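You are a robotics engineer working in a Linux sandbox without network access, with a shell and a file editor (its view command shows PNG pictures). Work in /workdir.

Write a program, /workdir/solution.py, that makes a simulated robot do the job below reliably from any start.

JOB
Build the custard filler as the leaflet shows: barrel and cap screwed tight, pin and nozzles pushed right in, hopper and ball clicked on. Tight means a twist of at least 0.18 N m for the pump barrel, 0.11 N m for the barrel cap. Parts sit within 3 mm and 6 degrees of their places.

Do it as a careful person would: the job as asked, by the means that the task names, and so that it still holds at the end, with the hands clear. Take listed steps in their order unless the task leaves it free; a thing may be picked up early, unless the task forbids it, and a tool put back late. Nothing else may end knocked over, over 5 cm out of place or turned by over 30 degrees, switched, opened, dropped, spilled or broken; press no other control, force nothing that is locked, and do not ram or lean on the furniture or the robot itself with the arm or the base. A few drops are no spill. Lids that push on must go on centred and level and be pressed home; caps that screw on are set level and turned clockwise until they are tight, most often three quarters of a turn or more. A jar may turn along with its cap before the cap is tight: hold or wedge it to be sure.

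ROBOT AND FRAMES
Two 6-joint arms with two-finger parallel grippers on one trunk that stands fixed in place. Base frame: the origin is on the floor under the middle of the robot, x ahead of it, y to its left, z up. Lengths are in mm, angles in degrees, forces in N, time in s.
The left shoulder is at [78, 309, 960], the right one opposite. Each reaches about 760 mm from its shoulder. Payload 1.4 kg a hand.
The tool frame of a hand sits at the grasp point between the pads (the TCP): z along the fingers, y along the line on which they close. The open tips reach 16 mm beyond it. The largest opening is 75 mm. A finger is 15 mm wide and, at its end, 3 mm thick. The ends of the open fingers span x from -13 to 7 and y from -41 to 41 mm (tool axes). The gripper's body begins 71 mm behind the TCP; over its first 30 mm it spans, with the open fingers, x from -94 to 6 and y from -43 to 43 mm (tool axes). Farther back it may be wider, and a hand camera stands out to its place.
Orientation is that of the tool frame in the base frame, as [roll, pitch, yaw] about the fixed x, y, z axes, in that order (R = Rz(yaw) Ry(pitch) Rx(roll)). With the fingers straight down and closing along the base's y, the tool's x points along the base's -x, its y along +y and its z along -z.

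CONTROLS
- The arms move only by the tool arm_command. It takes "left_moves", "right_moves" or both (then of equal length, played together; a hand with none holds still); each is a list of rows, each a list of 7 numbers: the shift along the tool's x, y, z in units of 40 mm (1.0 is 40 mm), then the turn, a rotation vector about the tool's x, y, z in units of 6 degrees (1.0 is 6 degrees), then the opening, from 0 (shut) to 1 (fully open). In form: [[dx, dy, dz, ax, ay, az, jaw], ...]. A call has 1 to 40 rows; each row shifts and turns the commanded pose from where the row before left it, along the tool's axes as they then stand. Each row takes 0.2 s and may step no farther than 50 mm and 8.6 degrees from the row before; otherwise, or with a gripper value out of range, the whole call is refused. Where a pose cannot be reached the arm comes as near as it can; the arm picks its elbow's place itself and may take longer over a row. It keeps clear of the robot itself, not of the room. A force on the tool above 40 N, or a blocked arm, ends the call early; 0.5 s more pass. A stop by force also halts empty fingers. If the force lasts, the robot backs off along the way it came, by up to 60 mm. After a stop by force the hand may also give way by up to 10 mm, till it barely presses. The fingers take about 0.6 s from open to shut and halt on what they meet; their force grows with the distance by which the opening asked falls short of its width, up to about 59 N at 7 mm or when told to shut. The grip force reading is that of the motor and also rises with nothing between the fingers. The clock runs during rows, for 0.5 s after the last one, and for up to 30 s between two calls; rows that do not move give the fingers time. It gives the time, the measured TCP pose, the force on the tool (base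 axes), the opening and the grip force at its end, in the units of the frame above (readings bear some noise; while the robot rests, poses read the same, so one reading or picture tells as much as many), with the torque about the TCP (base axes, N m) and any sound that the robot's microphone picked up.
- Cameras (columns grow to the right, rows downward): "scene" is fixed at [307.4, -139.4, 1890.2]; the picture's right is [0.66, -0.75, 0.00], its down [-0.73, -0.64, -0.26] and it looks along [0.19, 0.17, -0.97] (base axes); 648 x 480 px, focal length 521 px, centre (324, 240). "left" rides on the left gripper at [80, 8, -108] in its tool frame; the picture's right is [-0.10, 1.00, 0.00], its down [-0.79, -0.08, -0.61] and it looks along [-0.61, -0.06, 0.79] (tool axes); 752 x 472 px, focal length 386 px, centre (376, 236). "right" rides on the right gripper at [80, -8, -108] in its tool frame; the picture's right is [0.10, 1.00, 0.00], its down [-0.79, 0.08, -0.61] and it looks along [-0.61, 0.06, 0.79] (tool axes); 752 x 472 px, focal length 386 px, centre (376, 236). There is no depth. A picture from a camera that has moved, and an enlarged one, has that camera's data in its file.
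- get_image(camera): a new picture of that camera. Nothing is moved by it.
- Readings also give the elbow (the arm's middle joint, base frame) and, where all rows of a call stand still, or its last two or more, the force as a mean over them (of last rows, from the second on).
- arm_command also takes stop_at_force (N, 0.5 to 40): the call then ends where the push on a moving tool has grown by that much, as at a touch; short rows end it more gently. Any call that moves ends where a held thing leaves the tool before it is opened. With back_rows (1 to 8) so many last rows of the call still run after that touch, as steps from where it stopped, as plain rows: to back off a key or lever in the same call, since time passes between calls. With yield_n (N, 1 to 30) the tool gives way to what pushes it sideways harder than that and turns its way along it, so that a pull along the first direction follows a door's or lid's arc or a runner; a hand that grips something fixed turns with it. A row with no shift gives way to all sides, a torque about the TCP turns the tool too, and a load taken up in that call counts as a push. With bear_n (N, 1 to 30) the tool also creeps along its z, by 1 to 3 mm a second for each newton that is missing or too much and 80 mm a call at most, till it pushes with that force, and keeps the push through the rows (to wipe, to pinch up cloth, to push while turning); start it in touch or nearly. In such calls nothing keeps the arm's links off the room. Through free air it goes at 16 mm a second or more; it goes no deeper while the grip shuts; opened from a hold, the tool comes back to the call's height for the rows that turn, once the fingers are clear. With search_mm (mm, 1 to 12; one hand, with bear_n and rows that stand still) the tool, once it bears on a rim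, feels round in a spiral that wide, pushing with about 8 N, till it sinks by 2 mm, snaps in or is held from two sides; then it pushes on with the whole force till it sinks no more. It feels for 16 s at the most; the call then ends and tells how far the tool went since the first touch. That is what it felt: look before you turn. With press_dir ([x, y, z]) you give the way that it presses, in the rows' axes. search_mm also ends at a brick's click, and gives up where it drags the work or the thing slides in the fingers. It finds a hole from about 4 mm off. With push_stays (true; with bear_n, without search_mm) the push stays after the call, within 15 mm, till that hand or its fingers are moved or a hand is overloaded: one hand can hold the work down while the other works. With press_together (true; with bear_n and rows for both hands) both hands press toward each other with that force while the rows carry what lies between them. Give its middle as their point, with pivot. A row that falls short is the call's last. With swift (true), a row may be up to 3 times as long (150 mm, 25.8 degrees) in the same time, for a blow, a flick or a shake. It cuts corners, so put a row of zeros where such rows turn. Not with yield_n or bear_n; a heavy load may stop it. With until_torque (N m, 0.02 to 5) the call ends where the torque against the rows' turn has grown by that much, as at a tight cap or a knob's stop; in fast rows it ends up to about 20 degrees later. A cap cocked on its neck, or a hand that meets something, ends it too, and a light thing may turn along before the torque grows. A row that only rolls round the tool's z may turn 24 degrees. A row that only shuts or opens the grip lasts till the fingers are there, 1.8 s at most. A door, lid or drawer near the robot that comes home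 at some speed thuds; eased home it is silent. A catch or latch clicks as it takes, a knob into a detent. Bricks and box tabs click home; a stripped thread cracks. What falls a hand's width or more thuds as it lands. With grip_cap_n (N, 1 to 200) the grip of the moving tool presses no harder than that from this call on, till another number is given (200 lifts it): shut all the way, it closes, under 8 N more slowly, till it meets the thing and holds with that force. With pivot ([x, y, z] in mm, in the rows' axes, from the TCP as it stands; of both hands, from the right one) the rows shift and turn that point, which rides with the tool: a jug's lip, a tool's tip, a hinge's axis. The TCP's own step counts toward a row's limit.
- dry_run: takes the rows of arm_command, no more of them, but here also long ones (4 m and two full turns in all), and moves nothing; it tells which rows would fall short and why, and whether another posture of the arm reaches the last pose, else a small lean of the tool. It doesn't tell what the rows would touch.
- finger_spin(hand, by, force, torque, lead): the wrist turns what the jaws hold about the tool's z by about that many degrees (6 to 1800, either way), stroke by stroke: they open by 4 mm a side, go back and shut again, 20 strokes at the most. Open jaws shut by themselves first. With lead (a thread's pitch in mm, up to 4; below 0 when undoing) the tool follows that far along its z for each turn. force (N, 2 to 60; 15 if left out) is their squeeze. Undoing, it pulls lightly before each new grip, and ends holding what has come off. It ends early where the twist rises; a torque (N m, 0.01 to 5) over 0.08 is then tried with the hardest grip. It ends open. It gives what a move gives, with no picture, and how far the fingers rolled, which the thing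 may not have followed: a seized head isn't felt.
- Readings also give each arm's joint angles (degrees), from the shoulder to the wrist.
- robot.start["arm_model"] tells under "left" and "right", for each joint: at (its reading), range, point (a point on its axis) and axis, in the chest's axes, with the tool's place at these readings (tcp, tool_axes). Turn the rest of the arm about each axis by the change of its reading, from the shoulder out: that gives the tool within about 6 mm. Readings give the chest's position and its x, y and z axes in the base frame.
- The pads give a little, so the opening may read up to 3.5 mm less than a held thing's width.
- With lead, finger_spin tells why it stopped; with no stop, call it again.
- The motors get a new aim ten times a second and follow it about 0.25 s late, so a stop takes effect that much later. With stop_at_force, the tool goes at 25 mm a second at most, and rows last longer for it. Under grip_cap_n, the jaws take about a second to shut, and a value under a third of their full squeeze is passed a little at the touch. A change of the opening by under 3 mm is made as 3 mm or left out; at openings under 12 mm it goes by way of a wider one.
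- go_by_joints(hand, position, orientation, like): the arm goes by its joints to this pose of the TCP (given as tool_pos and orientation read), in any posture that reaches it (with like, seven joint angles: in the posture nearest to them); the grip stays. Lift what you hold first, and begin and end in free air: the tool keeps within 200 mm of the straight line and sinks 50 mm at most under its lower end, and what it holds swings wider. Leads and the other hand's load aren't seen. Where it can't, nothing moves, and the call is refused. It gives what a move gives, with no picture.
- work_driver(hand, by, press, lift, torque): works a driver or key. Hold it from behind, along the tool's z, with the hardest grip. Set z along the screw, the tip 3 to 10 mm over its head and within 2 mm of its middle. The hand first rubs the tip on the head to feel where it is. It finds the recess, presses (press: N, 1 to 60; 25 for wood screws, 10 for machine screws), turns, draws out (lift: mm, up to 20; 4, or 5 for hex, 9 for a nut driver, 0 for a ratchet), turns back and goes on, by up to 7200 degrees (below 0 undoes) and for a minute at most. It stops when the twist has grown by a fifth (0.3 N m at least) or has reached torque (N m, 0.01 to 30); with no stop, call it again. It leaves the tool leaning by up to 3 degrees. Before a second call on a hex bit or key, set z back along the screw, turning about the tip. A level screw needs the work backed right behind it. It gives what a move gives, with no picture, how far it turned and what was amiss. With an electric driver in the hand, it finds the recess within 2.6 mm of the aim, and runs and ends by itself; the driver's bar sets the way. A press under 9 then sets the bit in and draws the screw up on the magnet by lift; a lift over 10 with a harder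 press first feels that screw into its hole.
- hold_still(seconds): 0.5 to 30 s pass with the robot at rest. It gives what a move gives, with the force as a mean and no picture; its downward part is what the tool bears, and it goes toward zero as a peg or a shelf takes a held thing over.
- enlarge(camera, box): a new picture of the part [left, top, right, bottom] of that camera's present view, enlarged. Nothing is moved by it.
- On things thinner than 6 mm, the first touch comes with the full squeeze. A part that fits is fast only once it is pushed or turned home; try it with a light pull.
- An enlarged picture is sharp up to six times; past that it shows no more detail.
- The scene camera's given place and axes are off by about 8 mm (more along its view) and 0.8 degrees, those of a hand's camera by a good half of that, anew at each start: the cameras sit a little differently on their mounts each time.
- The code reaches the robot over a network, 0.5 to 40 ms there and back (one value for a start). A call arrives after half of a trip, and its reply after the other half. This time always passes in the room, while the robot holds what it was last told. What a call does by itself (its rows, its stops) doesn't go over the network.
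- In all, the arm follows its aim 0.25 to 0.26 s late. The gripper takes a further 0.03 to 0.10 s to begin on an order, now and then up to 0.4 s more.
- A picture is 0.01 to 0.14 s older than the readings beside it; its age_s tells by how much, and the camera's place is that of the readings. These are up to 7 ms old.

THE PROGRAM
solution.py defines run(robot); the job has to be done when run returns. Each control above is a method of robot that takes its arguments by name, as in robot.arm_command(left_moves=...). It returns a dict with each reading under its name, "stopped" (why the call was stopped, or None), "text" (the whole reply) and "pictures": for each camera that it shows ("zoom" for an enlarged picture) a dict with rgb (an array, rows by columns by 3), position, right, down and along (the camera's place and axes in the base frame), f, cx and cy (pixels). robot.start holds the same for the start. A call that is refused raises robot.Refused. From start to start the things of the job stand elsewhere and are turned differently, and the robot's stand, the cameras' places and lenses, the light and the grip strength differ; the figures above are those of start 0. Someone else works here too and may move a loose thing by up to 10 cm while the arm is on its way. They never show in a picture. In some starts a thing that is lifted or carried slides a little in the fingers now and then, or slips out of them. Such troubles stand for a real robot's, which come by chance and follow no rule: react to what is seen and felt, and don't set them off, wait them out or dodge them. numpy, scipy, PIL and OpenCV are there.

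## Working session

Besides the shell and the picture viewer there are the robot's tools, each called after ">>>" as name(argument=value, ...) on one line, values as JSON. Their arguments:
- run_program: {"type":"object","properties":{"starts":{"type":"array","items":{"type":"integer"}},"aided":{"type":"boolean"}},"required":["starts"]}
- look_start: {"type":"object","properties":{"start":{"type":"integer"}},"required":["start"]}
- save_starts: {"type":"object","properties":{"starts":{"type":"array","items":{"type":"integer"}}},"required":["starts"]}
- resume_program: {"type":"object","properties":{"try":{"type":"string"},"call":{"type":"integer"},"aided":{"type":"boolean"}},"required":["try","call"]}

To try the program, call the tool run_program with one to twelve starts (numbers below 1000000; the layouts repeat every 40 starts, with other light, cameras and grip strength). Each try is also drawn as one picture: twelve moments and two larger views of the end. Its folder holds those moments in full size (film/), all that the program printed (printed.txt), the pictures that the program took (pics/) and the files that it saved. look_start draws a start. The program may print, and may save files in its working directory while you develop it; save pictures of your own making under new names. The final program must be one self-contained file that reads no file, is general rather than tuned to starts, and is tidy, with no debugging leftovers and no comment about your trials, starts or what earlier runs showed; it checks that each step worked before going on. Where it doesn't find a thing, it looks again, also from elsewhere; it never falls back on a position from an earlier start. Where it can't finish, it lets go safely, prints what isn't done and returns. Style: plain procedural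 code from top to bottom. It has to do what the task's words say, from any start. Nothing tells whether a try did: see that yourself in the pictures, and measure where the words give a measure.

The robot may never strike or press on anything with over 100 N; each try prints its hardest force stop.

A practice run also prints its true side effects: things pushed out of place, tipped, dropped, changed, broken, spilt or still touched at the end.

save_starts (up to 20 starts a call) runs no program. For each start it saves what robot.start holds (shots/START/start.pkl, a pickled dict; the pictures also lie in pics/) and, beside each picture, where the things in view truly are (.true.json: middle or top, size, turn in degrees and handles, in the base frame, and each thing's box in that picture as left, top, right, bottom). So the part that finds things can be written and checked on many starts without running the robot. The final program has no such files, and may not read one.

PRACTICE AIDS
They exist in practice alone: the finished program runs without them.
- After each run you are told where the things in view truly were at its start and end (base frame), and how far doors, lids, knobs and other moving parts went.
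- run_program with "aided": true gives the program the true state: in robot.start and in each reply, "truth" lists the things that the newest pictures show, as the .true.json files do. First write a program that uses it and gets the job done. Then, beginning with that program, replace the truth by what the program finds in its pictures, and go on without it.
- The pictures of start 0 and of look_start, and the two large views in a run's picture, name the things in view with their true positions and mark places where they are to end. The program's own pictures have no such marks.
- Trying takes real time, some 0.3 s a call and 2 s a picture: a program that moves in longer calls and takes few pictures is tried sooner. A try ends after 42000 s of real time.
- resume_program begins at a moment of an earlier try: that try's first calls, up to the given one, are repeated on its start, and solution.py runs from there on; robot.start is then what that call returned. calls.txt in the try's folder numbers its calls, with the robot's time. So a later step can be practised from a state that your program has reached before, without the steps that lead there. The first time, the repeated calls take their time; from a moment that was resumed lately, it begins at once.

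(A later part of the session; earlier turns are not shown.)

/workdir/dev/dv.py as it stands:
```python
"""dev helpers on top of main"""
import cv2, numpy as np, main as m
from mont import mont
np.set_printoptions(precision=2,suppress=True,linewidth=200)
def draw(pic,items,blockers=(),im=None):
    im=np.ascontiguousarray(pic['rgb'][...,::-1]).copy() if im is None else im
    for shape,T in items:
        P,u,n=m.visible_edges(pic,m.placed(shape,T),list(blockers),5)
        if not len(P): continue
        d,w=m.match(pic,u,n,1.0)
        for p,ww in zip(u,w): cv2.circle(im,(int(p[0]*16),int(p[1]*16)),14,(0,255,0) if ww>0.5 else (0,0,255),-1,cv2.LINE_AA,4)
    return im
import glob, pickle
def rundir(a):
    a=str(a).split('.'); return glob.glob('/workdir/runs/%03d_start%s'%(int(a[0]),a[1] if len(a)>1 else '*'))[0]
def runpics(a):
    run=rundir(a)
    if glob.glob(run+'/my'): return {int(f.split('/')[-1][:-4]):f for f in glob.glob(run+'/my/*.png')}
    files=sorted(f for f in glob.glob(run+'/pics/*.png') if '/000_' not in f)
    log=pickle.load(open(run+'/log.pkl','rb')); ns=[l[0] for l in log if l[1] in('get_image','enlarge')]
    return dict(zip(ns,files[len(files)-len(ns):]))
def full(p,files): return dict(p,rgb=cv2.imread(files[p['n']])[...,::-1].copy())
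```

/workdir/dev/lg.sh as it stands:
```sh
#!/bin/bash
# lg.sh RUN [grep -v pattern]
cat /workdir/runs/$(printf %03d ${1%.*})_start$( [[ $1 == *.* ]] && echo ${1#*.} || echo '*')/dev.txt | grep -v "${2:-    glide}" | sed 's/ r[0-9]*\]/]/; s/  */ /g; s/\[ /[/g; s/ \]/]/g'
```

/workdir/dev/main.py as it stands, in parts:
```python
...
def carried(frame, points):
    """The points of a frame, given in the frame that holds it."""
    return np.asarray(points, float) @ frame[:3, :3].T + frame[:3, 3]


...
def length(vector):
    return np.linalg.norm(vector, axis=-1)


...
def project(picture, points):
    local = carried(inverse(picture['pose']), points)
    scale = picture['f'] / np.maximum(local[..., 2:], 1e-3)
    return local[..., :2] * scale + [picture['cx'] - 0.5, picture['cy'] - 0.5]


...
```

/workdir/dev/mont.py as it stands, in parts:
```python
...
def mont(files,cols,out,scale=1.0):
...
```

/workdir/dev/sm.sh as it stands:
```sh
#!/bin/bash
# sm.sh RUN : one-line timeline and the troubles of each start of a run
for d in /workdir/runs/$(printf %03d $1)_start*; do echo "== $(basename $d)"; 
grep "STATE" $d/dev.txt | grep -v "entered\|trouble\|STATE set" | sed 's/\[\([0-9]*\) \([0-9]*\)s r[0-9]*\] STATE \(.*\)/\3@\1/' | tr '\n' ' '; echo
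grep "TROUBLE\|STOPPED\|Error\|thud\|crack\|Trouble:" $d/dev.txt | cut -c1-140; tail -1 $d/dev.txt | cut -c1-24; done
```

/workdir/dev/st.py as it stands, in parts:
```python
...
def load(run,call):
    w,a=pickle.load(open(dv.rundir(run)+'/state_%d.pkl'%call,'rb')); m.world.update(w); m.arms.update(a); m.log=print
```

```bash
cd /workdir/dev; ./sm.sh 61
```

```text
== 061_start12
ready@77 ring 1@301 ring 2@358 cone 1@401 cone 2@441 barrel@605 spring@655 piston@704 cap@909 collar@952 handle@1007 pin@1101 ball@1195 tray@1355 nozzle 1@1436 nozzle 2@1502 hopper@1547 lid@1605 
[187 260s r406] TROUBLE the ring 1 hangs on its boss
[1315 1644s r4202] STOPPED stopped in row 5 (right hand): the arm was blocked (hand on something outside); the commanded pose is now the mea
[1608 2000s r5625]     g
== 061_start19
ready@81 ring 1@122 ring 2@210 cone 1@247 cone 2@284 barrel@427 spring@482 piston@532 cap@733 collar@777 handle@893 
[138 218s r321] STOPPED stopped in row 23 (left hand): the held thing left the tool; the commanded pose is now the measured one
[138 218s r321] SOUND heard: thud
[138 218s r321] TROUBLE the left arm stopped in row 23 (left hand): the held thing left the tool; the commanded pose is now the measured one
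[906 1172s r2443] STOPPED stopped in row 4 (right hand): the held thing left the tool; the commanded pose is now the measured one
[975 1268s r2554] TROUBLE the pin is not to be found
[1024 1333s r2629] TROUBLE the pin is not to be found
[1073 1399s r2698] TROUBLE the pin is not to be found
[1122 1464s r2768] TROUBLE the pin is not to be found
[1171 1530s r2844] TROUBLE the pin is not to be found
[1220 1595s r2917] TROUBLE the pin is not to be found
main.Trouble: the pin is not to be found
main.Trouble: the pin is not to be found

== 061_start4
ready@70 ring 1@136 ring 2@263 cone 1@301 cone 2@344 barrel@478 
[671 906s r2154] TROUBLE the spring does not go into its seat
[807 1057s r2580] TROUBLE the spring has left the fingers
[810 1060s r2592] TROUBLE there is no room to set the spring down
[817 1066s r2610] TROUBLE the spring has left the fingers
[820 1071s r2632] TROUBLE there is no room to set the spring down
[827 1078s r2651] TROUBLE the spring has left the fingers
main.Trouble: the spring has left the fingers
main.Trouble: the spring has left the fingers
main.Trouble: there is no room to set the spring down

== 061_start7
ready@75 ring 1@179 ring 2@225 cone 1@262 cone 2@302 barrel@503 
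[519 737s r1494] STOPPED stopped in row 7 (right hand): the held thing left the tool; the commanded pose is now the measured one
[519 737s r1494] TROUBLE the right arm stopped in row 7 (right hand): the held thing left the tool; the commanded pose is now the measured o
[580 817s r1578] TROUBLE the spring is not to be found
[629 882s r1641] TROUBLE the spring is not to be found
[678 948s r1709] TROUBLE the spring is not to be found
[727 1013s r1778] TROUBLE the spring is not to be found
[776 1079s r1848] TROUBLE the spring is not to be found
main.Trouble: the spring is not to be found
main.Trouble: the spring is not to be found
```

```bash
cd /workdir/dev; ./lg.sh 61.4 "    glide\|trim\|  fit body" | awk -F'[][ ]' '$2>=478 && $2<=700' | cut -c1-130 | head -90
```

```text
[478 689s] TRUTH body [433.0, -347.0, 855.0] -157.0 0 [('pump barrel', [70, 0, 107], 23, 0)]
[478 689s] STATE barrel
[478 689s] grasp spring right tilt 22 1.13 1.11
[484 697s] fit spring [484] q 0.51 d [-0.3 5.5 -0.8 0.1 0. -0.]
[488 701s] fit spring [488] q 0.52 d [1.1 -0.1 -1.1 0.1 0.1 -0.]
[489 702s] pick miss [0.1 -1.1 1.4 0.2 -0.3 -0.2]
[490 705s] gap 30.2 for 32 [1.7 -0.7 2.2 0.4 -0. 0.3]
[493 707s] fit spring [493] q 0.37 d [0. -0. -0. 0. 0. 0.]
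[493 707s] fit spring [493] q 0.49 d [-1. 1. 0.3 0.1 0.6 0.]
[493 707s] fit spring [493] q 0.52 d [1.4 0.3 -6.1 -0.3 -1.4 0.3]
[493 707s] fit spring [493] q 0.47 d [5.1 0.1 -14.2 -1.3 -4.7 0.5]
[497 712s] fit barrel [496, 497] q 0.49 d [2. -0.5 0.5 0.3 -0.3 -0.]
[497 712s] fit spring [497] q 0.43 d [0. 0. 0. 0. 0. 0.]
[497 712s] fit spring [497] q 0.51 d [-0.5 0.9 0.2 -0.5 1.5 0.3]
[497 712s] fit spring [497] q 0.56 d [2.6 0.1 -7. -0.3 -2.2 0.1]
[497 712s] look spring [47.1 1.3 113.7 0.6 2.4 -0.] [-1.8 -0.2 -1.1] verr [-3.3 -1.2 -2.4]
[503 717s] fit barrel [502, 503] q 0.55 d [1.7 0.3 1.3 -0.4 0.3 0.]
[503 717s] fit spring [503] q 0.53 d [-0. 0. 0. -0. -0. -0.]
[503 717s] fit spring [503] q 0.52 d [0.2 0. -0.2 0.4 0.8 -0.1]
[503 717s] look spring [-2.3 0.5 70.8 0.4 -0.1 0.2] [-0.1 0.1 0.2] verr [-3.2 -0.4 -2.]
[506 722s] dip 0.0 [-0.1 -0.5 58.1 -0.9 -2.1 0.3]
[507 726s] rock [-2.9 0.3 56.1 0.4 0.1 0.4]
[510 728s] fit barrel [509, 510] q 0.57 d [0. 0.2 0.3 -0.3 -0.2 -0.]
[510 728s] fit spring [510] q 0.40 d [-0. -0. 0. 0. -0. 0.]
[510 728s] fit spring [510] q 0.47 d [0.2 -0.1 -1.8 -0. 5.1 -0.]
[510 728s] fit spring [510] q 0.47 d [1.4 0.3 -4.6 -1.7 4. 1.]
[510 728s] fit spring [510] q 0.46 d [-0.6 0. 0.9 0.8 13.1 -0.3]
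[510 728s] look spring [-1.3 -0. 58.1 0.2 -4.8 0.3] [-0.1 0.3 0.5] verr [-2.1 -0.1 -0.4]
[516 733s] fit barrel [515, 516] q 0.53 d [0. -0.1 -0.2 0.1 -0. 0.]
[516 733s] fit spring [516] q 0.45 d [0. 0. 0. 0. -0. 0.]
[516 733s] fit spring [516] q 0.47 d [1.1 0.5 -2.6 0. 0.6 0.1]
[516 733s] fit spring [516] q 0.57 d [-0.3 0.3 2.9 1.2 4.8 -0.1]
[516 733s] look spring [-0.2 0.8 72.2 1.2 -5. -0.2] [-0. 0.2 0.3] verr [-3.8 -0.8 -2.5]
[521 737s] fit barrel [520, 521] q 0.52 d [0. -0.1 0.2 0.1 0.7 -0.]
[521 737s] fit spring [521] q 0.51 d [-0. 0. 0. 0. -0. 0.]
[521 737s] fit spring [521] q 0.57 d [0. 0.4 -0. -0.4 0.1 0.3]
[521 737s] look spring [-0.3 -1.5 70.6 -0.6 -0.4 0.1] [-0. 0.1 0.5] verr [-4.1 -1. -1.9]
[523 740s] dip 0.0 [-1.3 0.5 57.2 -1.6 -1.6 0.1]
[524 745s] rock [-2.8 -0.1 55.6 -0. 0.3 0.2]
[527 746s] fit barrel [526, 527] q 0.54 d [-0.1 -0.1 -0. 0.2 0.7 0.]
[527 746s] fit spring [527] q 0.33 d [0. 0. 0. 0. -0. 0.]
[527 746s] fit spring [527] q 0.39 d [0.8 -0.3 1.3 -0.3 -2.5 0.1]
[527 746s] fit spring [527] q 0.45 d [0.2 0.5 -3.6 0.8 10.5 0.]
[527 746s] fit spring [527] q 0.49 d [1.4 -0.6 -1.9 -1.3 13.7 -0.2]
[527 746s] look spring [1.2 -0.4 60.1 0.4 -9.8 -0.2] [-0.1 -0. 0.5] verr [-2.3 -1.4 0.4]
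[533 751s] fit barrel [532, 533] q 0.52 d [-0.4 -0.1 0.1 -0.7 -0.3 0.]
[533 751s] fit spring [533] q 0.45 d [0. 0. 0. 0. -0. 0.]
[533 751s] fit spring [533] q 0.49 d [-0.1 0.4 0.3 0.1 0. 0.1]
[533 751s] fit spring [533] q 0.49 d [-0.2 0.4 0.3 0.4 0.1 0.4]
[533 751s] fit spring [533] q 0.49 d [-0.2 0.3 0.3 0.6 0.1 0.5]
[533 751s] look spring [-2.2 -2.3 68.6 -0.1 -0.7 -0.3] [-0.5 -0.1 0.5] verr [-3. -1.4 1.2]
[538 755s] fit barrel [537, 538] q 0.47 d [-1. 0.1 -0.3 -0.4 0.4 0.]
[538 755s] fit spring [538] q 0.44 d [0. 0. 0. 0. -0. 0.]
[538 755s] fit spring [538] q 0.45 d [-0.1 0.4 0. 0.1 -0.3 0.]
[538 755s] fit spring [538] q 0.48 d [1.4 0.2 1.2 1.3 7. -0.9]
[538 755s] fit spring [538] q 0.48 d [1.4 0.1 1.2 1.5 6.9 -1.2]
[538 755s] look spring [-1.9 -2. 70.9 -0.2 0.1 0.] [-1.5 0.1 0.2] verr [-2.5 -1.3 1.1]
[540 758s] dip 2.8 [-3.3 -0.2 58.9 -1.4 -0.8 0.1]
[541 763s] rock [-3.1 0.2 58.4 0.3 0.2 0.5]
[544 764s] fit barrel [543, 544] q 0.55 d [1.3 -0.1 0.1 0.9 -0.6 -0.]
[544 764s] fit spring [544] q 0.45 d [0. -0. 0. 0. -0. 0.]
[544 764s] fit spring [544] q 0.47 d [0.5 0.3 -1.1 -0.1 -0.6 0.2]
[544 764s] fit spring [544] q 0.49 d [1.5 0.3 0.9 1.1 7.1 -0.5]
[544 764s] fit spring [544] q 0.50 d [1.2 0.4 1.4 1.6 6.8 -0.2]
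[544 764s] look spring [-4.2 0.1 59.5 -0.1 1. 0.5] [-0.2 -0. 0.3] verr [-1.8 -1. 0.8]
[550 769s] fit barrel [549, 550] q 0.50 d [-0.8 0.1 -0.2 -0.6 -0.2 0.]
[550 769s] fit spring [550] q 0.44 d [0. -0. 0. 0. -0. 0.]
[550 769s] fit spring [550] q 0.46 d [0.3 0.3 -0.6 0.5 -0.2 -0.3]
[550 769s] fit spring [550] q 0.50 d [1. 0.3 2.4 1.6 7.7 -0.8]
[550 769s] fit spring [550] q 0.50 d [1.1 0.2 2.4 1.6 8. -0.6]
[550 769s] look spring [4.6 -0.9 70.2 1.9 -8.1 0.1] [-1. 0.1 0.1] verr [-2.2 -1. 0.2]
[555 773s] fit barrel [554, 555] q 0.57 d [0.1 -0.2 1. 0.7 -0.1 -0.]
[555 773s] fit spring [555] q 0.49 d [0. -0. 0. 0. -0. 0.]
[555 773s] fit spring [555] q 0.50 d [0.2 0.3 -0.4 -0.2 0.4 0.4]
[555 773s] fit spring [555] q 0.49 d [0.4 0.4 -0.7 0.1 0.4 0.6]
[555 773s] fit spring [555] q 0.48 d [-2.5 0.4 9.9 0.7 5.6 0.7]
[555 773s] look spring [1.6 0.2 71.7 -0.4 -1. 0.2] [-1. -0.2 1.1] verr [-2.7 -0.9 0.8]
[557 777s] dip -2.8 [-0.6 0.6 57.8 -2.3 -1.7 0.2]
[558 781s] rock [-2.3 2. 56.8 0.3 0.3 0.2]
[561 782s] fit barrel [560, 561] q 0.57 d [0.2 0.6 -1. -0.7 0.4 -0.]
[561 782s] fit spring [561] q 0.38 d [0. -0. 0. 0. -0. 0.]
[561 782s] fit spring [561] q 0.47 d [-0.9 0.6 -0.1 0.4 2.9 -0.2]
[561 782s] fit spring [561] q 0.50 d [-5. -0.5 7.6 -0.5 0.8 -0.6]
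[561 782s] fit spring [561] q 0.49 d [-5.3 -0.4 8. -0.4 0.5 -0.8]
[561 782s] look spring [-2.9 0.7 58.8 0.7 -1.9 0.6] [-0.8 0.5 0.1] verr [-2.3 -1. 0.8]
[567 788s] fit barrel [566, 567] q 0.56 d [-2. -0.6 0.6 0.6 -1. 0.]
[567 788s] fit spring [567] q 0.47 d [0. 0. 0. -0. 0. 0.]
[567 788s] fit spring [567] q 0.50 d [-1. 0.6 -2.4 -0.3 -0. 0.7]
[567 788s] fit spring [567] q 0.50 d [0.2 -0.1 1.5 -2.8 0.7 3.4]
[567 788s] fit spring [567] q 0.42 d [-0.6 -0.1 -1.4 -3.5 -6.6 3.5]
```

```bash
cd /workdir/dev; ./lg.sh 61.7 "    glide\|trim\|  fit body" | awk -F'[][ ]' '$2>=503 && $2<=630' | cut -c1-150 | head -50; ./lg.sh 61.19 "    glide\|trim\|  fit body" | awk -F'[][ ]' '$2>=893 && $2<=1024' | cut -c1-150 | head -50
```

```text
[503 716s] TRUTH body [511.0, -61.0, 855.0] -90.0 0 [('pump barrel', [70, 1, 107], -6, 0)]
[503 716s] STATE barrel
[503 716s] grasp spring right tilt 30 1.13 1.08
[509 725s] fit spring [509] q 0.54 d [0.9 1.5 0.6 0. 0.1 -0.]
[513 728s] fit spring [513] q 0.54 d [-0. 0.2 0. -0.1 0.3 0.]
[514 730s] pick miss [6.7 0.8 2.7 -0.1 1.1 0.3]
[515 732s] gap 30.2 for 32 [6.6 0. 2.7 0. 1.1 0.3]
[518 735s] fit spring [518] q 0.42 d [-0. -0. -0. -0. -0. 0.]
[518 735s] fit spring [518] q 0.54 d [1. 0.3 -2.8 0.1 0.7 -0.1]
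[519 737s] STOPPED stopped in row 7 (right hand): the held thing left the tool; the commanded pose is now the measured one
[519 737s] TROUBLE the right arm stopped in row 7 (right hand): the held thing left the tool; the commanded pose is now the measured one
[519 737s] STATE trouble
[524 742s] search ('spring',) 0.00 None
[527 744s] search ('spring',) 0.00 None
[530 748s] search ('spring',) 0.00 None
[533 753s] search ('spring',) 0.00 None
[534 756s] RESYNC [0. 0. 0. 0. 0. 0.]
[548 773s] search ('spring',) 0.43 [186.6 -103.2 -2.6 0. 0. -0.]
[564 794s] search ('spring',) 0.39 [184. -103.5 -1.2 0. 0. -0.]
[580 817s] search ('spring',) 0.40 [-52. 74. 0. 0. 0. 0.]
[580 817s] TROUBLE the spring is not to be found
[580 817s] STATE trouble
[597 838s] search ('spring',) 0.34 [184. -106.8 -1.7 0. 0. -0.]
[613 860s] search ('spring',) 0.34 [183. -112.5 0.8 0. 0. -0.]
[629 882s] search ('spring',) 0.40 [0. 86. 0. 0. 0. 0.]
[629 882s] TROUBLE the spring is not to be found
[629 882s] STATE trouble
[893 1156s] look handle 
[893 1156s] fit handle [893] q 0.76 d [0.3 0.2 0. 0.5 -0.1 0.8]
[893 1156s] SEATED handle 0.76 [0.3 -0.5 -0.1 0.5 -0.1 0.8] verr [-0.5 -0.8 1.2]
[893 1156s] TRUTH body [459.0, 80.0, 855.0] -89.0 0 [('pump handle', [59, 1, 201], 1, 0)]
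[893 1156s] STATE handle
[893 1156s] grasp pin right tilt 34 1.13 0.72
[899 1165s] fit pin [899] q 0.62 d [-4.5 0.4 1.7 -0. 0.3 0.7]
[903 1168s] fit pin [903] q 0.51 d [-0.4 -0.1 0.1 0. -0.4 -0.2]
[904 1170s] pick miss [-1.9 -0. 0.2 -0. -0.1 -0.1]
[905 1171s] gap 16.3 for 17.5 [-2.1 0.3 0.3 -0.1 -0.3 0.2]
[906 1172s] STOPPED stopped in row 4 (right hand): the held thing left the tool; the commanded pose is now the measured one
[908 1174s] fit pin [908] q 0.03 d [0. 0. 0. -0. -0. 0.]
[908 1174s] fit pin [908] q 0.18 d [-2.3 2.2 -1.5 0.2 -2.7 1.1]
[908 1174s] fit pin [908] q 0.45 d [-10.4 2.5 4.5 -3.9 2.1 -0.4]
[908 1174s] fit pin [908] q 0.41 d [-10.8 2.8 7.5 -6.3 10.6 -0.2]
[912 1178s] grasp pin right tilt 34 1.13 0.72
[913 1179s] RESYNC [0.1 -0.4 -1. 0.6 0. 0.]
[919 1184s] fit pin [919] q 0.32 d [6.1 -1.9 -6.1 0. -2.4 -4.]
[919 1184s] fit pin [919] q 0.32 d [8.5 -2. -6.6 0.8 -8.9 -4.6]
[919 1184s] search ('pin',) 0.44 [363.1 -113.8 20.3 -0. -0. -99.6]
[922 1189s] search ('pin',) 0.43 [361.3 -121.7 19.9 -0. -0. -97.6]
[925 1194s] search ('pin',) 0.36 [356.9 -116.6 17.6 0. 0. -3.4]
[928 1203s] search ('pin',) 0.43 [330.6 -92. 21.5 0. 0. 88.9]
[929 1208s] RESYNC [0. 0. -0.1 0. -0. 0.]
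[943 1224s] search ('pin',) 0.51 [353.9 -110.3 19.8 0. 0. 3.8]
[959 1245s] search ('pin',) 0.39 [361.5 -119.2 17.7 0. 0. -4.7]
[975 1268s] search ('pin',) 0.36 [342.9 -110.1 21. 0. 0. 86.2]
[975 1268s] TROUBLE the pin is not to be found
[975 1268s] STATE trouble
[992 1289s] search ('pin',) 0.51 [353.5 -110.6 19.7 0. 0. 3.9]
[1008 1310s] search ('pin',) 0.46 [358.1 -104.7 19.8 0. 0. 3.9]
[1024 1333s] search ('pin',) 0.36 [333.2 -110. 19.8 0. 0. 81.2]
[1024 1333s] TROUBLE the pin is not to be found
[1024 1333s] STATE trouble
```

```bash
cd /workdir/dev; cat show.py | head -30; python3 show.py 61.4 3 0.7 503 510 527 544 561 807
```

```text
"""show.py RUN COLS SCALE n1 n2 ... : pictures with the fits drawn"""
from dv import *
import sys,glob,pickle,os
run=rundir(sys.argv[1])
F=pickle.load(open(run+'/fits.pkl','rb')); ims=[]
files=sorted(f for f in glob.glob(run+'/pics/*.png') if '/000_' not in f)
log=pickle.load(open(run+'/log.pkl','rb')); ns=[l[0] for l in log if l[1] in('get_image','enlarge')]
files={n:run+'/my/%d.png'%n for n in ns}
for a in sys.argv[4:]:
    n=int(a.rstrip('r')); im=cv2.imread(files[n]); last={}
    for pics,name,shape,guess,frame,spread,bl,at,q in F:
        for p in pics:
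            if p['n']==n and name!='other': last[name,tuple((at[:3,3]/25).round())]=(dict(p,rgb=im[...,::-1].copy()),shape,at,bl)
    if not a.endswith('r'):
        for p,shape,at,bl in last.values(): im=draw(p,[(shape,at)],bl,im)
    if im.shape[1]==752: im=im[::-1,::-1].copy()
    cv2.putText(im,str(n),(4,20),0,0.7,(0,255,255),2); ims.append(im)
mont(ims,int(sys.argv[2]),'/workdir/view/m.png',float(sys.argv[3]))
```

View /workdir/view/m.png

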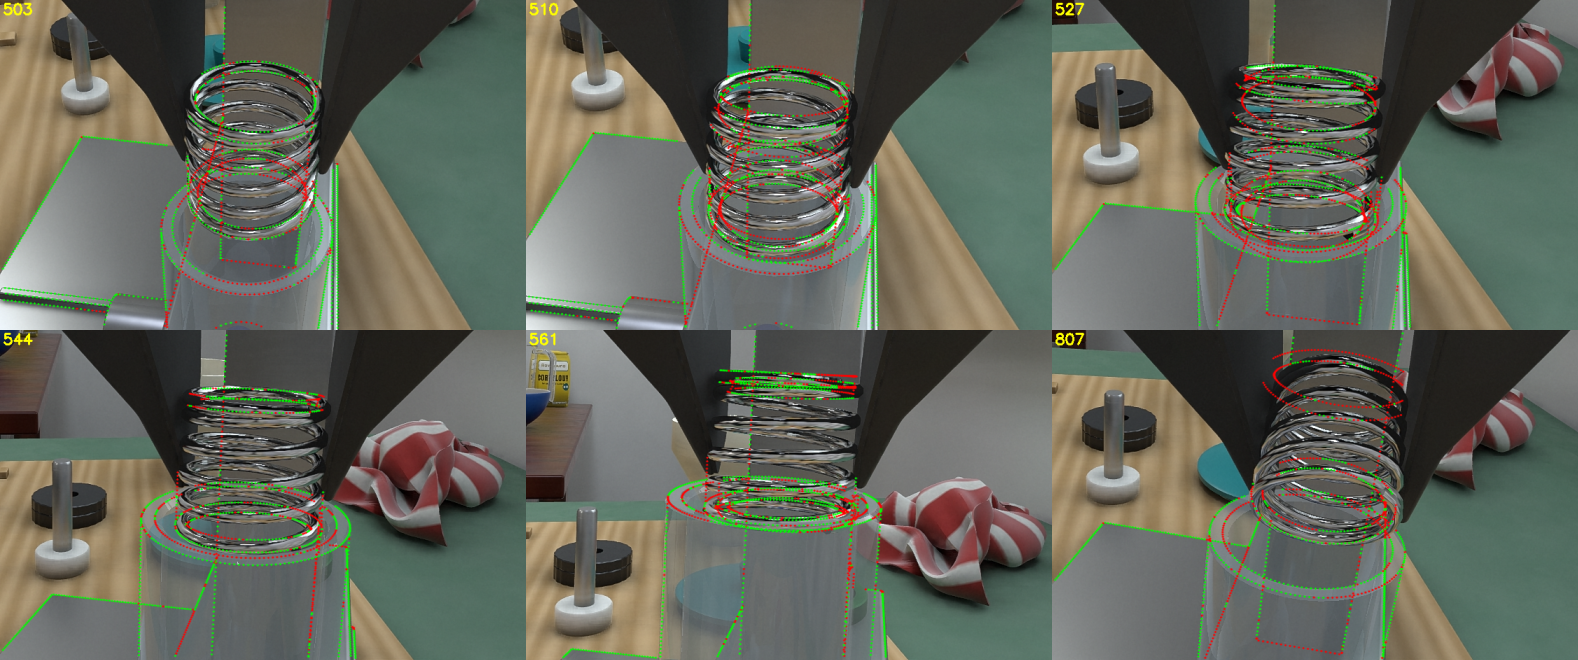

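```bash
cd /workdir/dev; python3 - <<'EOF'
import cv2,numpy as np,pickle,dv
from main import *
run=dv.rundir('61.4'); F=pickle.load(open(run+'/fits.pkl','rb')); ims=[]
for n in (484,488,493,497):
    im=cv2.imread(run+'/my/%d.png'%n)
    f=[(p,f) for f in F for p in f[0] if p['n']==n and f[1]=='spring']; p,f=max(f,key=lambda x:x[1][-1]) 
    c=project(p,carried(f[7],[0,0,15])).astype(int); r=int(35*p['f']/length(f[7][:3,3]-p['pose'][:3,3]))
    d=dv.draw(dict(p,rgb=im[...,::-1].copy()),[(f[2],f[7])],f[6],im.copy())
    for i in (im,d): ims.append(cv2.resize(i[max(0,c[1]-r):c[1]+r,max(0,c[0]-r):c[0]+r][::-1,::-1],(400,400),interpolation=cv2.INTER_CUBIC))
dv.mont(ims,4,'/workdir/view/m.png',1)
EOF
```

```text
(no output)
```

View /workdir/view/m.png

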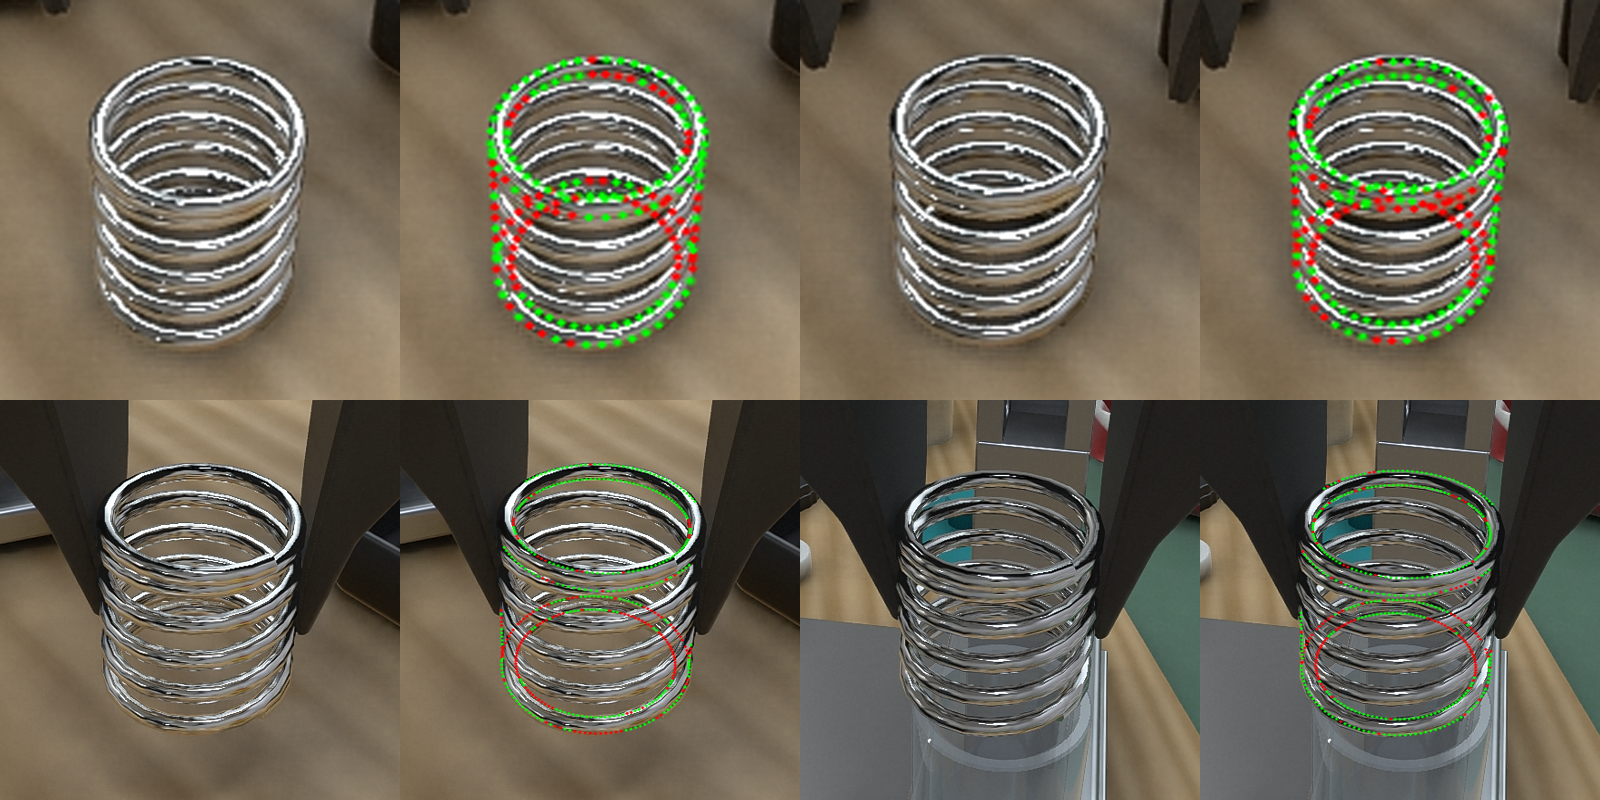

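```bash
cd /workdir/dev; python3 - <<'EOF'
import pickle,dv,cv2
for r,a,b in (('61.7',515,550),('61.19',903,945)):
    log=pickle.load(open(dv.rundir(r)+'/log.pkl','rb'))
    print(r,[l[0] for l in log if l[1] in('get_image','enlarge') and a<=l[0]<=b])
    for l in log:
        if a<=l[0]<=a+6 and l[1]=='arm_command': print(l[0],l[3]['right_tool_pos'],l[3]['right_finger_gap'],l[3]['right_grasp_force'],l[3]['stopped'])
EOF
python3 show.py 61.7 3 0.7 524r 527r 530r 533r 545r 548r; cp ../view/m.png ../view/m1.png;  python3 show.py 61.19 3 0.7 903r 908r 919r 922r 925r 928r
```

```text
61.7 [518, 527, 530, 533, 538, 541, 545, 548]
515 [563.4, -254.0, 783.6] 30.2 10.4 None
516 [563.4, -253.3, 808.8] 30.2 10.0 None
519 [519.2, -197.3, 967.3] 18.3 0.1 stopped in row 7 (right hand): the held thing left the tool; the commanded pose is now the measured one
520 [518.8, -197.0, 967.0] 4.9 0.0 None
61.19 [903, 908, 919, 922, 925, 928, 933, 936, 940, 943]
904 [401.4, -266.4, 786.4] 35.9 0.0 None
905 [401.6, -266.3, 786.4] 16.3 52.6 None
906 [406.5, -266.5, 818.0] 0.0 41.1 stopped in row 4 (right hand): the held thing left the tool; the commanded pose is now the measured one
909 [404.6, -267.2, 791.9] 0.0 41.0 NoneTraceback (most recent call last):
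  File "/workdir/dev/show.py", line 10, in <module>
    n=int(a.rstrip('r')); im=cv2.imread(files[n]); last={}
                                        ~~~~~^^^
KeyError: 524
```

View /workdir/view/m.png

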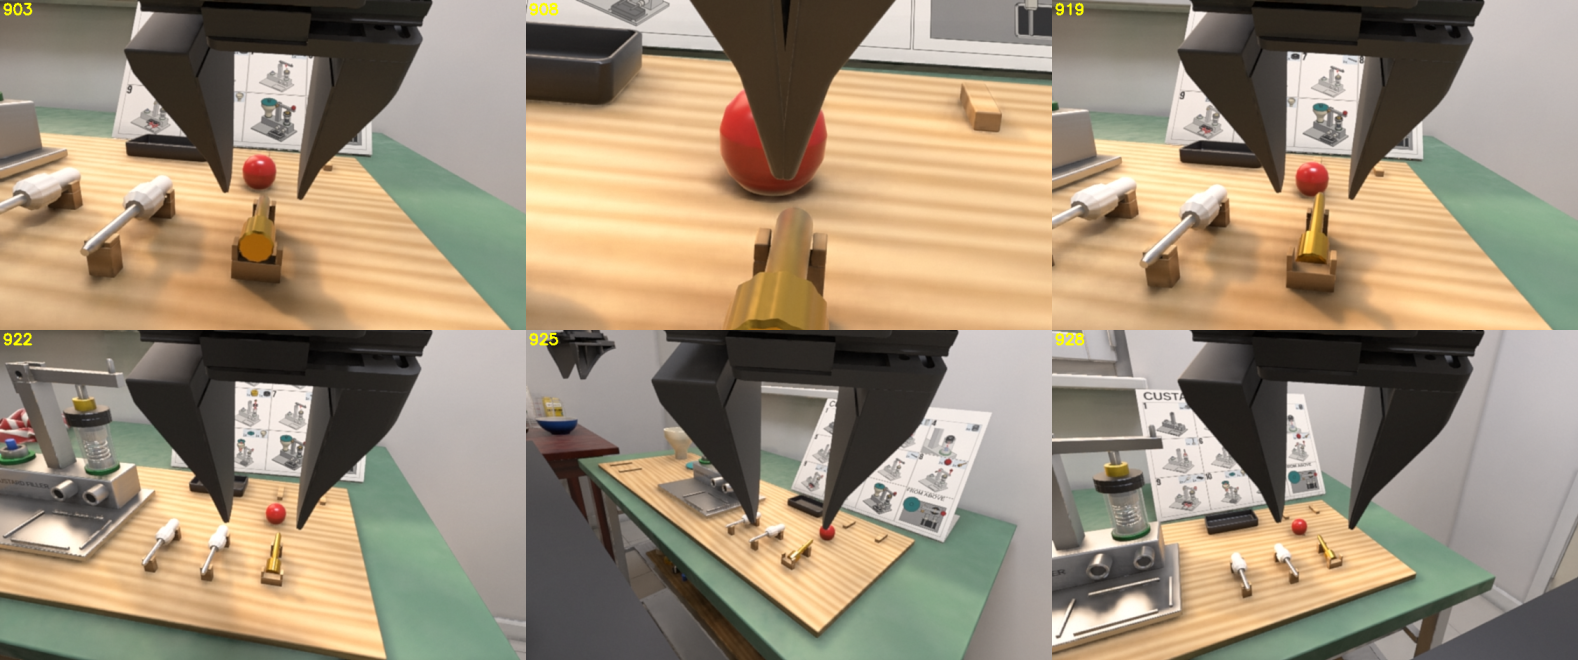

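```bash
cd /workdir/dev; grep -l "left the tool" ../runs/*/dev.txt | while read f; do echo $f $(grep "STOPPED.*left the tool" $f | cut -d']' -f1); done; ls ../runs | sed 's/.*_//' | sort | uniq -c | tr '\n' ' '; python3 show.py 61.7 2 1 527r 533r 541r 545r
```

```text
../runs/028_start0/dev.txt [341 470s r323 [351 486s r348
../runs/030_start0/dev.txt [605 817s r829 [623 847s r871
../runs/031_start0/dev.txt [696 940s r611
../runs/036_start0/dev.txt [829 1115s r488
../runs/046_start1/dev.txt [228 335s r375 [320 447s r516 [339 470s r549 [389 530s r622 [407 550s r647 [522 729s r857 [654 934s r1134
../runs/055_start1/dev.txt [1083 1404s r2327
../runs/059_start17/dev.txt [629 865s r1905 [638 878s r1939
../runs/059_start6/dev.txt [225 327s r557 [244 349s r603 [295 414s r705 [314 435s r729 [349 484s r793 [368 505s r831 [387 528s r876 [406 551s r922 [443 598s r1023 [464 625s r1080 [483 647s r1128 [520 698s r1251 [539 718s r1300 [558 741s r1352 [593 783s r1426 [609 803s r1471 [656 858s r1596 [734 960s r1783 [753 982s r1830 [786 1023s r1914
../runs/061_start19/dev.txt [138 218s r321 [906 1172s r2443
../runs/061_start7/dev.txt [519 737s r1494
     48 start0       8 start1       1 start10       1 start12       3 start17       1 start19       1 start2       1 start3       5 start4       1 start5       1 start6       3 start7 
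```

View /workdir/view/m.png

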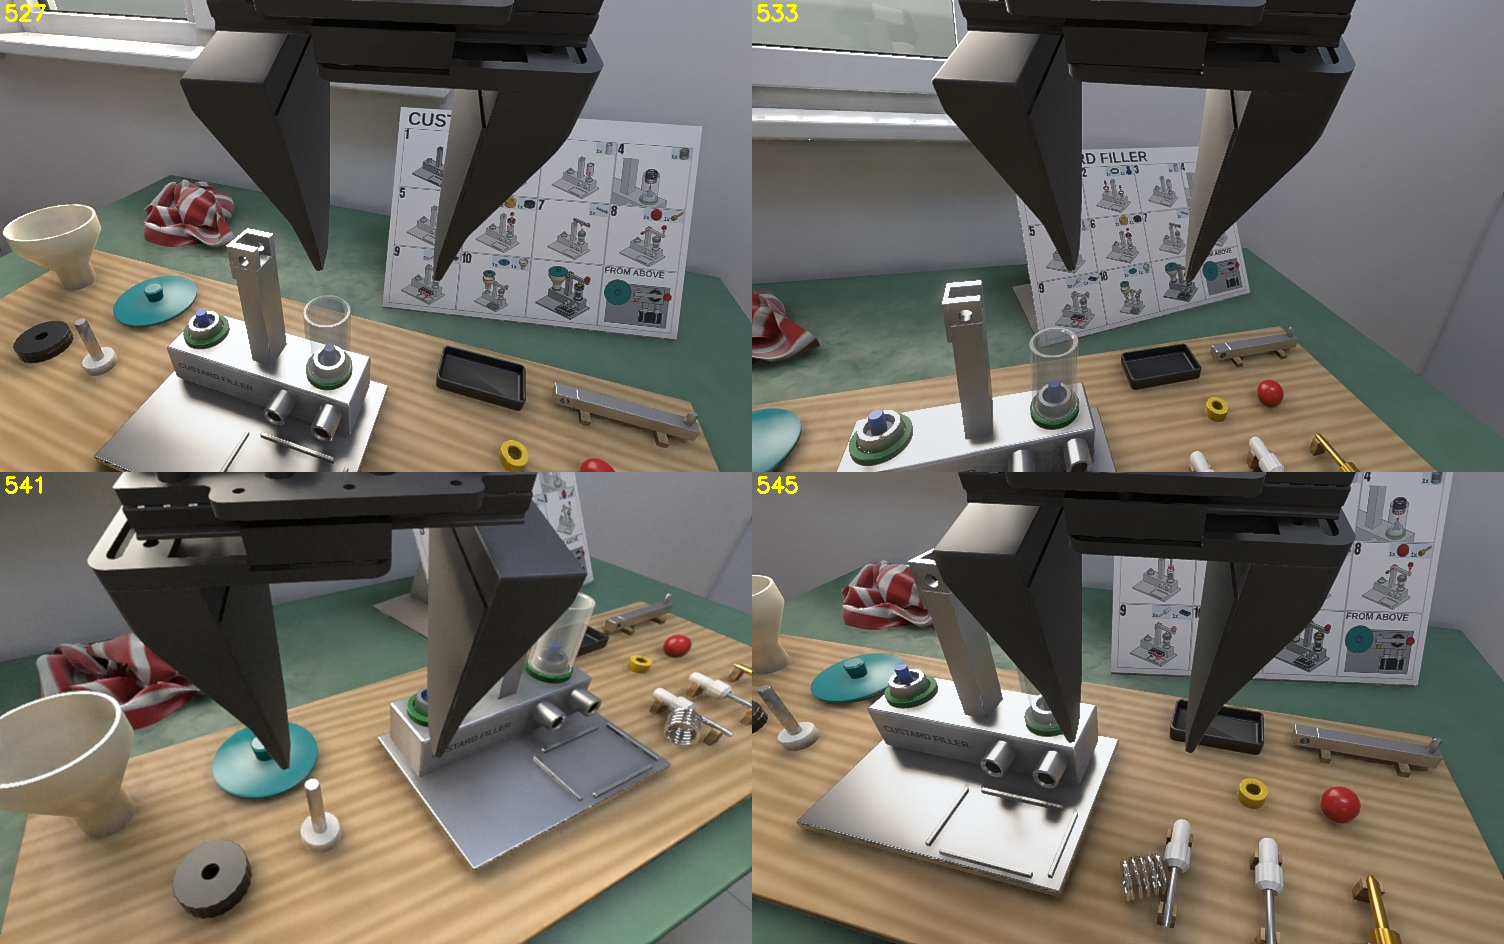

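```bash
cd /workdir/dev; for s in 12 4 7 19; do echo == $s; ./lg.sh 61.$s "    glide\|trim\|  fit\|search" | grep "ring" | grep -v "spring\|TRUTH\|look ring . *$" | cut -c1-100 | awk '/SEATED|push|STATE ring|TROUBLE|grasp/' | sed 's/verr.*//'; done | head -90
```

```text
== 12
[77 110s] grasp ring 1 left tilt 22 1.15 1.08
[126 192s] SEATED ring 1 0.79 [-0.5 -0.1 12.6 -0.9 -25.6 -0.2] 
[131 197s] SEATED ring 1 0.79 [-0.7 -0.1 12.7 -0.7 -25.4 -0.1] 
[143 212s] ring push [1. -0. -0.] [-77.5 -4. 91.1 -111.9 93.5 43.8] [1.7 1.4 13.5]
[147 215s] SEATED ring 1 0.75 [-0.1 -0.6 11.8 3.2 -21. 0.] 
[152 219s] SEATED ring 1 0.79 [-0.2 -0.4 11.8 2.9 -21.2 0.4] 
[164 235s] ring push [1. 0.1 -0.] [-77.5 -3.2 90.7 -112. 94.2 43.6] [1.7 2. 13.1]
[168 237s] SEATED ring 1 0.64 [-0.1 -0.3 11.6 2.5 -20.7 -0.] 
[173 242s] SEATED ring 1 0.79 [-0.1 -0.2 11.6 2.4 -21. -0.] 
[187 260s] TROUBLE the ring 1 hangs on its boss
[233 308s] SEATED ring 1 0.61 [3.6 -1.7 12.8 -5.2 -16.5 0.1] 
[238 314s] SEATED ring 1 0.8 [0. -0.2 12.2 -3.5 -16.7 -0.] 
[243 318s] SEATED ring 1 0.76 [0.1 0. 12. -3.1 -16.6 -0.] 
[255 333s] ring push [1. -0.2 -0.] [-78.5 -3.1 93.7 -101.9 101.5 40.1] [1.6 2.5 16.1]
[259 336s] SEATED ring 1 0.75 [0. -0.6 11.8 -10.4 -12.7 -1.5] 
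[264 341s] SEATED ring 1 0.79 [-0.1 -0.5 11.9 -10.5 -12.8 -0.] 
[276 355s] ring push [0.8 -0.6 -0.] [-79.4 5.2 93.7 -69. 119.4 29.4] [3.6 10.6 16.4]
[280 358s] SEATED ring 1 0.7 [-0.3 -0.2 11. -10.7 10.6 -0.] 
[285 362s] SEATED ring 1 0.75 [-0.6 -0.5 11.3 -10.5 10.5 0.] 
[297 378s] ring push [-0.7 -0.7 -0.] [-80.8 -4.1 92.6 -146.7 85.7 23.6] [0. -5.8 14.2]
[301 380s] SEATED ring 1 0.69 [-0.6 -0. 0.6 0.5 0. -0.] 
[301 380s] STATE ring 1
[301 380s] grasp ring 2 left tilt 46 1.11 1.06
[358 447s] SEATED ring 2 0.74 [-0.3 0.5 0.3 0.3 -0.1 -0.] 
[358 447s] STATE ring 2
== 4
[90 164s] grasp ring 1 right tilt 30 1.12 1.09
[136 221s] SEATED ring 1 0.76 [-0.1 -0.2 0.5 0.7 0.3 0.] 
[136 221s] STATE ring 1
[136 221s] grasp ring 2 right tilt 50 0.95 1.1
[221 328s] SEATED ring 2 0.75 [-0.2 0.3 12.4 -22.5 -7.2 1.1] 
[226 335s] SEATED ring 2 0.73 [-0.1 0.8 12.5 -22.9 -7.3 1.1] 
[238 351s] ring push [0.3 -1. -0.] [75.5 -2.2 90. 162.3 13.6 -64.8] [0.1 -3.5 12.4]
[242 354s] SEATED ring 2 0.75 [-0.1 -0.5 9.3 -15.6 -2. -0.] 
[247 360s] SEATED ring 2 0.76 [-0.2 -0.3 9.2 -15.7 -1.8 -0.] 
[259 377s] ring push [0.1 -1. -0.] [79.1 -2.6 86.5 -164. 14.1 63.6] [3.8 -1.7 8.8]
[263 380s] SEATED ring 2 0.73 [0.2 -0. 0.3 0. 0. 0.] 
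[263 380s] STATE ring 2
== 7
[75 111s] grasp ring 1 left tilt 38 1.14 1.08
[137 230s] SEATED ring 1 0.77 [-0.1 0.1 11.3 -12.6 12.3 -0.] 
[142 235s] SEATED ring 1 0.74 [-0. -0.2 11.7 -12.8 12.4 0.] 
[154 249s] ring push [-0.7 -0.7 -0.] [-74.8 -3.8 99. -111.7 92.8 44.1] [4.4 1.9 21.5]
[158 252s] SEATED ring 1 0.72 [-0.1 -0.5 9.9 -15. 5.7 0.] 
[163 257s] SEATED ring 1 0.74 [0.2 -0.6 10.1 -15.5 5.6 0.] 
[175 272s] ring push [-0.3 -0.9 -0.] [-90.9 -2.2 86.5 -12. 136.8 4.3] [-5.6 -1.4 8.9]
[179 275s] SEATED ring 1 0.74 [0.1 0.8 0.2 -0.3 0.1 -0.] 
[179 275s] STATE ring 1
[179 275s] grasp ring 2 left tilt 50 0.73 0.71
[225 340s] SEATED ring 2 0.75 [0.3 -0.1 0.3 0.3 -0.2 0.] 
[225 340s] STATE ring 2
== 19
[81 122s] grasp ring 1 left tilt 22 1.15 1.09
[122 192s] SEATED ring 1 0.74 [-0.4 0.5 0.4 0.3 -0.1 -0.] 
[122 192s] STATE ring 1
[122 192s] grasp ring 2 left tilt 30 1.15 1.08
[166 254s] grasp ring 2 left tilt 30 1.13 1.08
[210 309s] SEATED ring 2 0.73 [-0.6 0.6 0.4 0.3 0.1 -0.] 
[210 309s] STATE ring 2
```

```bash
cd /workdir/dev; ./lg.sh 61.12 "    glide\|trim\|  fit\|search\|TRUTH" | awk -F'[][ ]' '$2>=1195 && $2<=1356' | cut -c1-120 | head -70
```

```text
[1195 1503s] STATE ball
[1195 1503s] grasp tray right tilt 30 1.09 1.1
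[1206 1517s] pick miss [-0.6 1.3 -1.1 -0.3 0. -0.1]
[1207 1520s] gap 2.3 for 2.4 [-2. 0.5 -0.6 0.1 -0.4 -0.1]
[1214 1528s] look tray [-1.6 -47.5 45.9 -0.6 -0.9 0.3] verr [-1.3 -2.1 1.9]
[1220 1533s] look tray [-0.5 -0.7 11.7 -0.7 0.1 0.3] verr [-0.3 -0.3 -0.3]
[1223 1537s] dip 0.0 [-0.6 1.8 4.9 -0.8 -0.4 0.3]
[1224 1542s] rock [0.2 4. 4. 0.6 -0.4 -0.2]
[1227 1543s] look tray [0.1 4.5 4.9 0.9 0.2 -0.2] verr [-0.6 -0.3 -0.1]
[1233 1548s] look tray [-0.6 -1.5 13.5 -0.2 -0.6 0.3] verr [-0.5 -0.2 -0.5]
[1236 1553s] dip 0.0 [-3. 2.3 3.9 -0.4 -1.3 0.2]
[1237 1558s] rock [-3.1 3.8 4.2 1.2 -0.2 0.2]
[1240 1559s] look tray [-3.6 4.1 5.1 1.1 0.6 -0.] verr [-0.2 -0.7 0.1]
[1246 1564s] look tray [-1.6 -0.3 12.9 -0. -0.9 0.4] verr [-0.5 -0. -0.1]
[1252 1572s] dip 1.2 [-2. 3.4 4. -0.2 -1.9 0.2]
[1253 1577s] rock [-3.4 3. 3.9 1.1 -0.1 0.3]
[1256 1578s] look tray [-3.8 2.7 5.3 1.1 0.7 0.1] verr [-0.4 -1.2 0.3]
[1262 1583s] look tray [0.7 -2. 13. 0. -0.7 0.3] verr [-0.2 -0.7 -0.]
[1267 1590s] dip -1.2 [-0.5 0.4 4.4 -0.8 -1.6 0.3]
[1268 1595s] rock [-0.8 2.6 4.3 0.7 -0.7 0.2]
[1271 1596s] look tray [-1. 2.5 3.6 4.7 -0. 0.1] verr [0.3 -2. 0.6]
[1277 1602s] look tray [-2.5 1.6 12. 0.7 -0.9 0.7] verr [-0.4 -0.2 0.]
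[1282 1609s] dip 0.0 [-1.2 1. 4.3 -0.8 -2.1 0.8]
[1283 1613s] rock [-4. 3.8 4. 1.1 0.3 0.4]
[1286 1614s] look tray [-4.9 4.2 5.2 2. 0.8 0.1] verr [-0.4 -0.7 0.2]
[1292 1620s] look tray [-1.8 6.4 21.8 1. -0.4 -0.1] verr [-0.5 0.6 -0.2]
[1297 1624s] look tray [-2.1 8.5 21.6 1.6 -0. -0.6] verr [-0.7 0.6 -0.4]
[1302 1628s] look tray [-0.2 -3.2 7.1 -1.1 0.2 0.5] verr [-0. 0.3 0.1]
[1307 1632s] look tray [-2.4 7.5 21.9 1.4 -0.2 -0.5] verr [-0.1 0.6 -0.1]
[1315 1644s] STOPPED stopped in row 5 (right hand): the arm was blocked (hand on something outside); the commanded pose 
[1315 1644s] dip 2.4 [-0.3 7. 22.9 0.8 -0.9 -1.2]
[1316 1648s] rock [1.9 -7.2 5.8 -1.5 -1. 0.5]
[1319 1649s] look tray [2.2 -7.4 5.6 -1.1 -0.7 0.4] verr [0.2 0.1 -0.4]
[1320 1651s] RESYNC [0.1 -1.4 -1. 0.8 -0. -0.]
[1326 1655s] look tray [1.3 -7.6 8.5 -1.4 -0.1 0.7] verr [-0.6 -0.1 -0.5]
[1331 1659s] look tray [0.9 -6.7 10.2 -1.2 -0.5 0.5] verr [-0. -0.3 0.2]
[1336 1663s] look tray [1.5 -5.3 13.1 -0.3 0.2 0.5] verr [-0.3 -0. -0.9]
[1341 1667s] look tray [1.4 -4. 13.3 -0.3 -0.1 -0.2] verr [-0.4 -0.7 0.3]
[1345 1673s] dip -2.4 [1.3 -1.7 3.1 -1. -0.9 -0.2]
[1346 1677s] rock [0.9 -0.1 -0.6 0. -0.5 0.]
[1349 1678s] look tray [0.8 1. -0.4 0.3 0.1 0.1] verr [0. 0.2 -0.4]
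[1349 1678s] STATE entered tray
[1355 1683s] look tray 
[1355 1683s] SEATED tray 0.79 [1.4 0. 0.5 0.3 -0.8 -0.2] verr [0.5 -0.7 0.5]
[1355 1683s] STATE tray
[1355 1683s] grasp nozzle 1 right tilt 46 1.08 1.1
```

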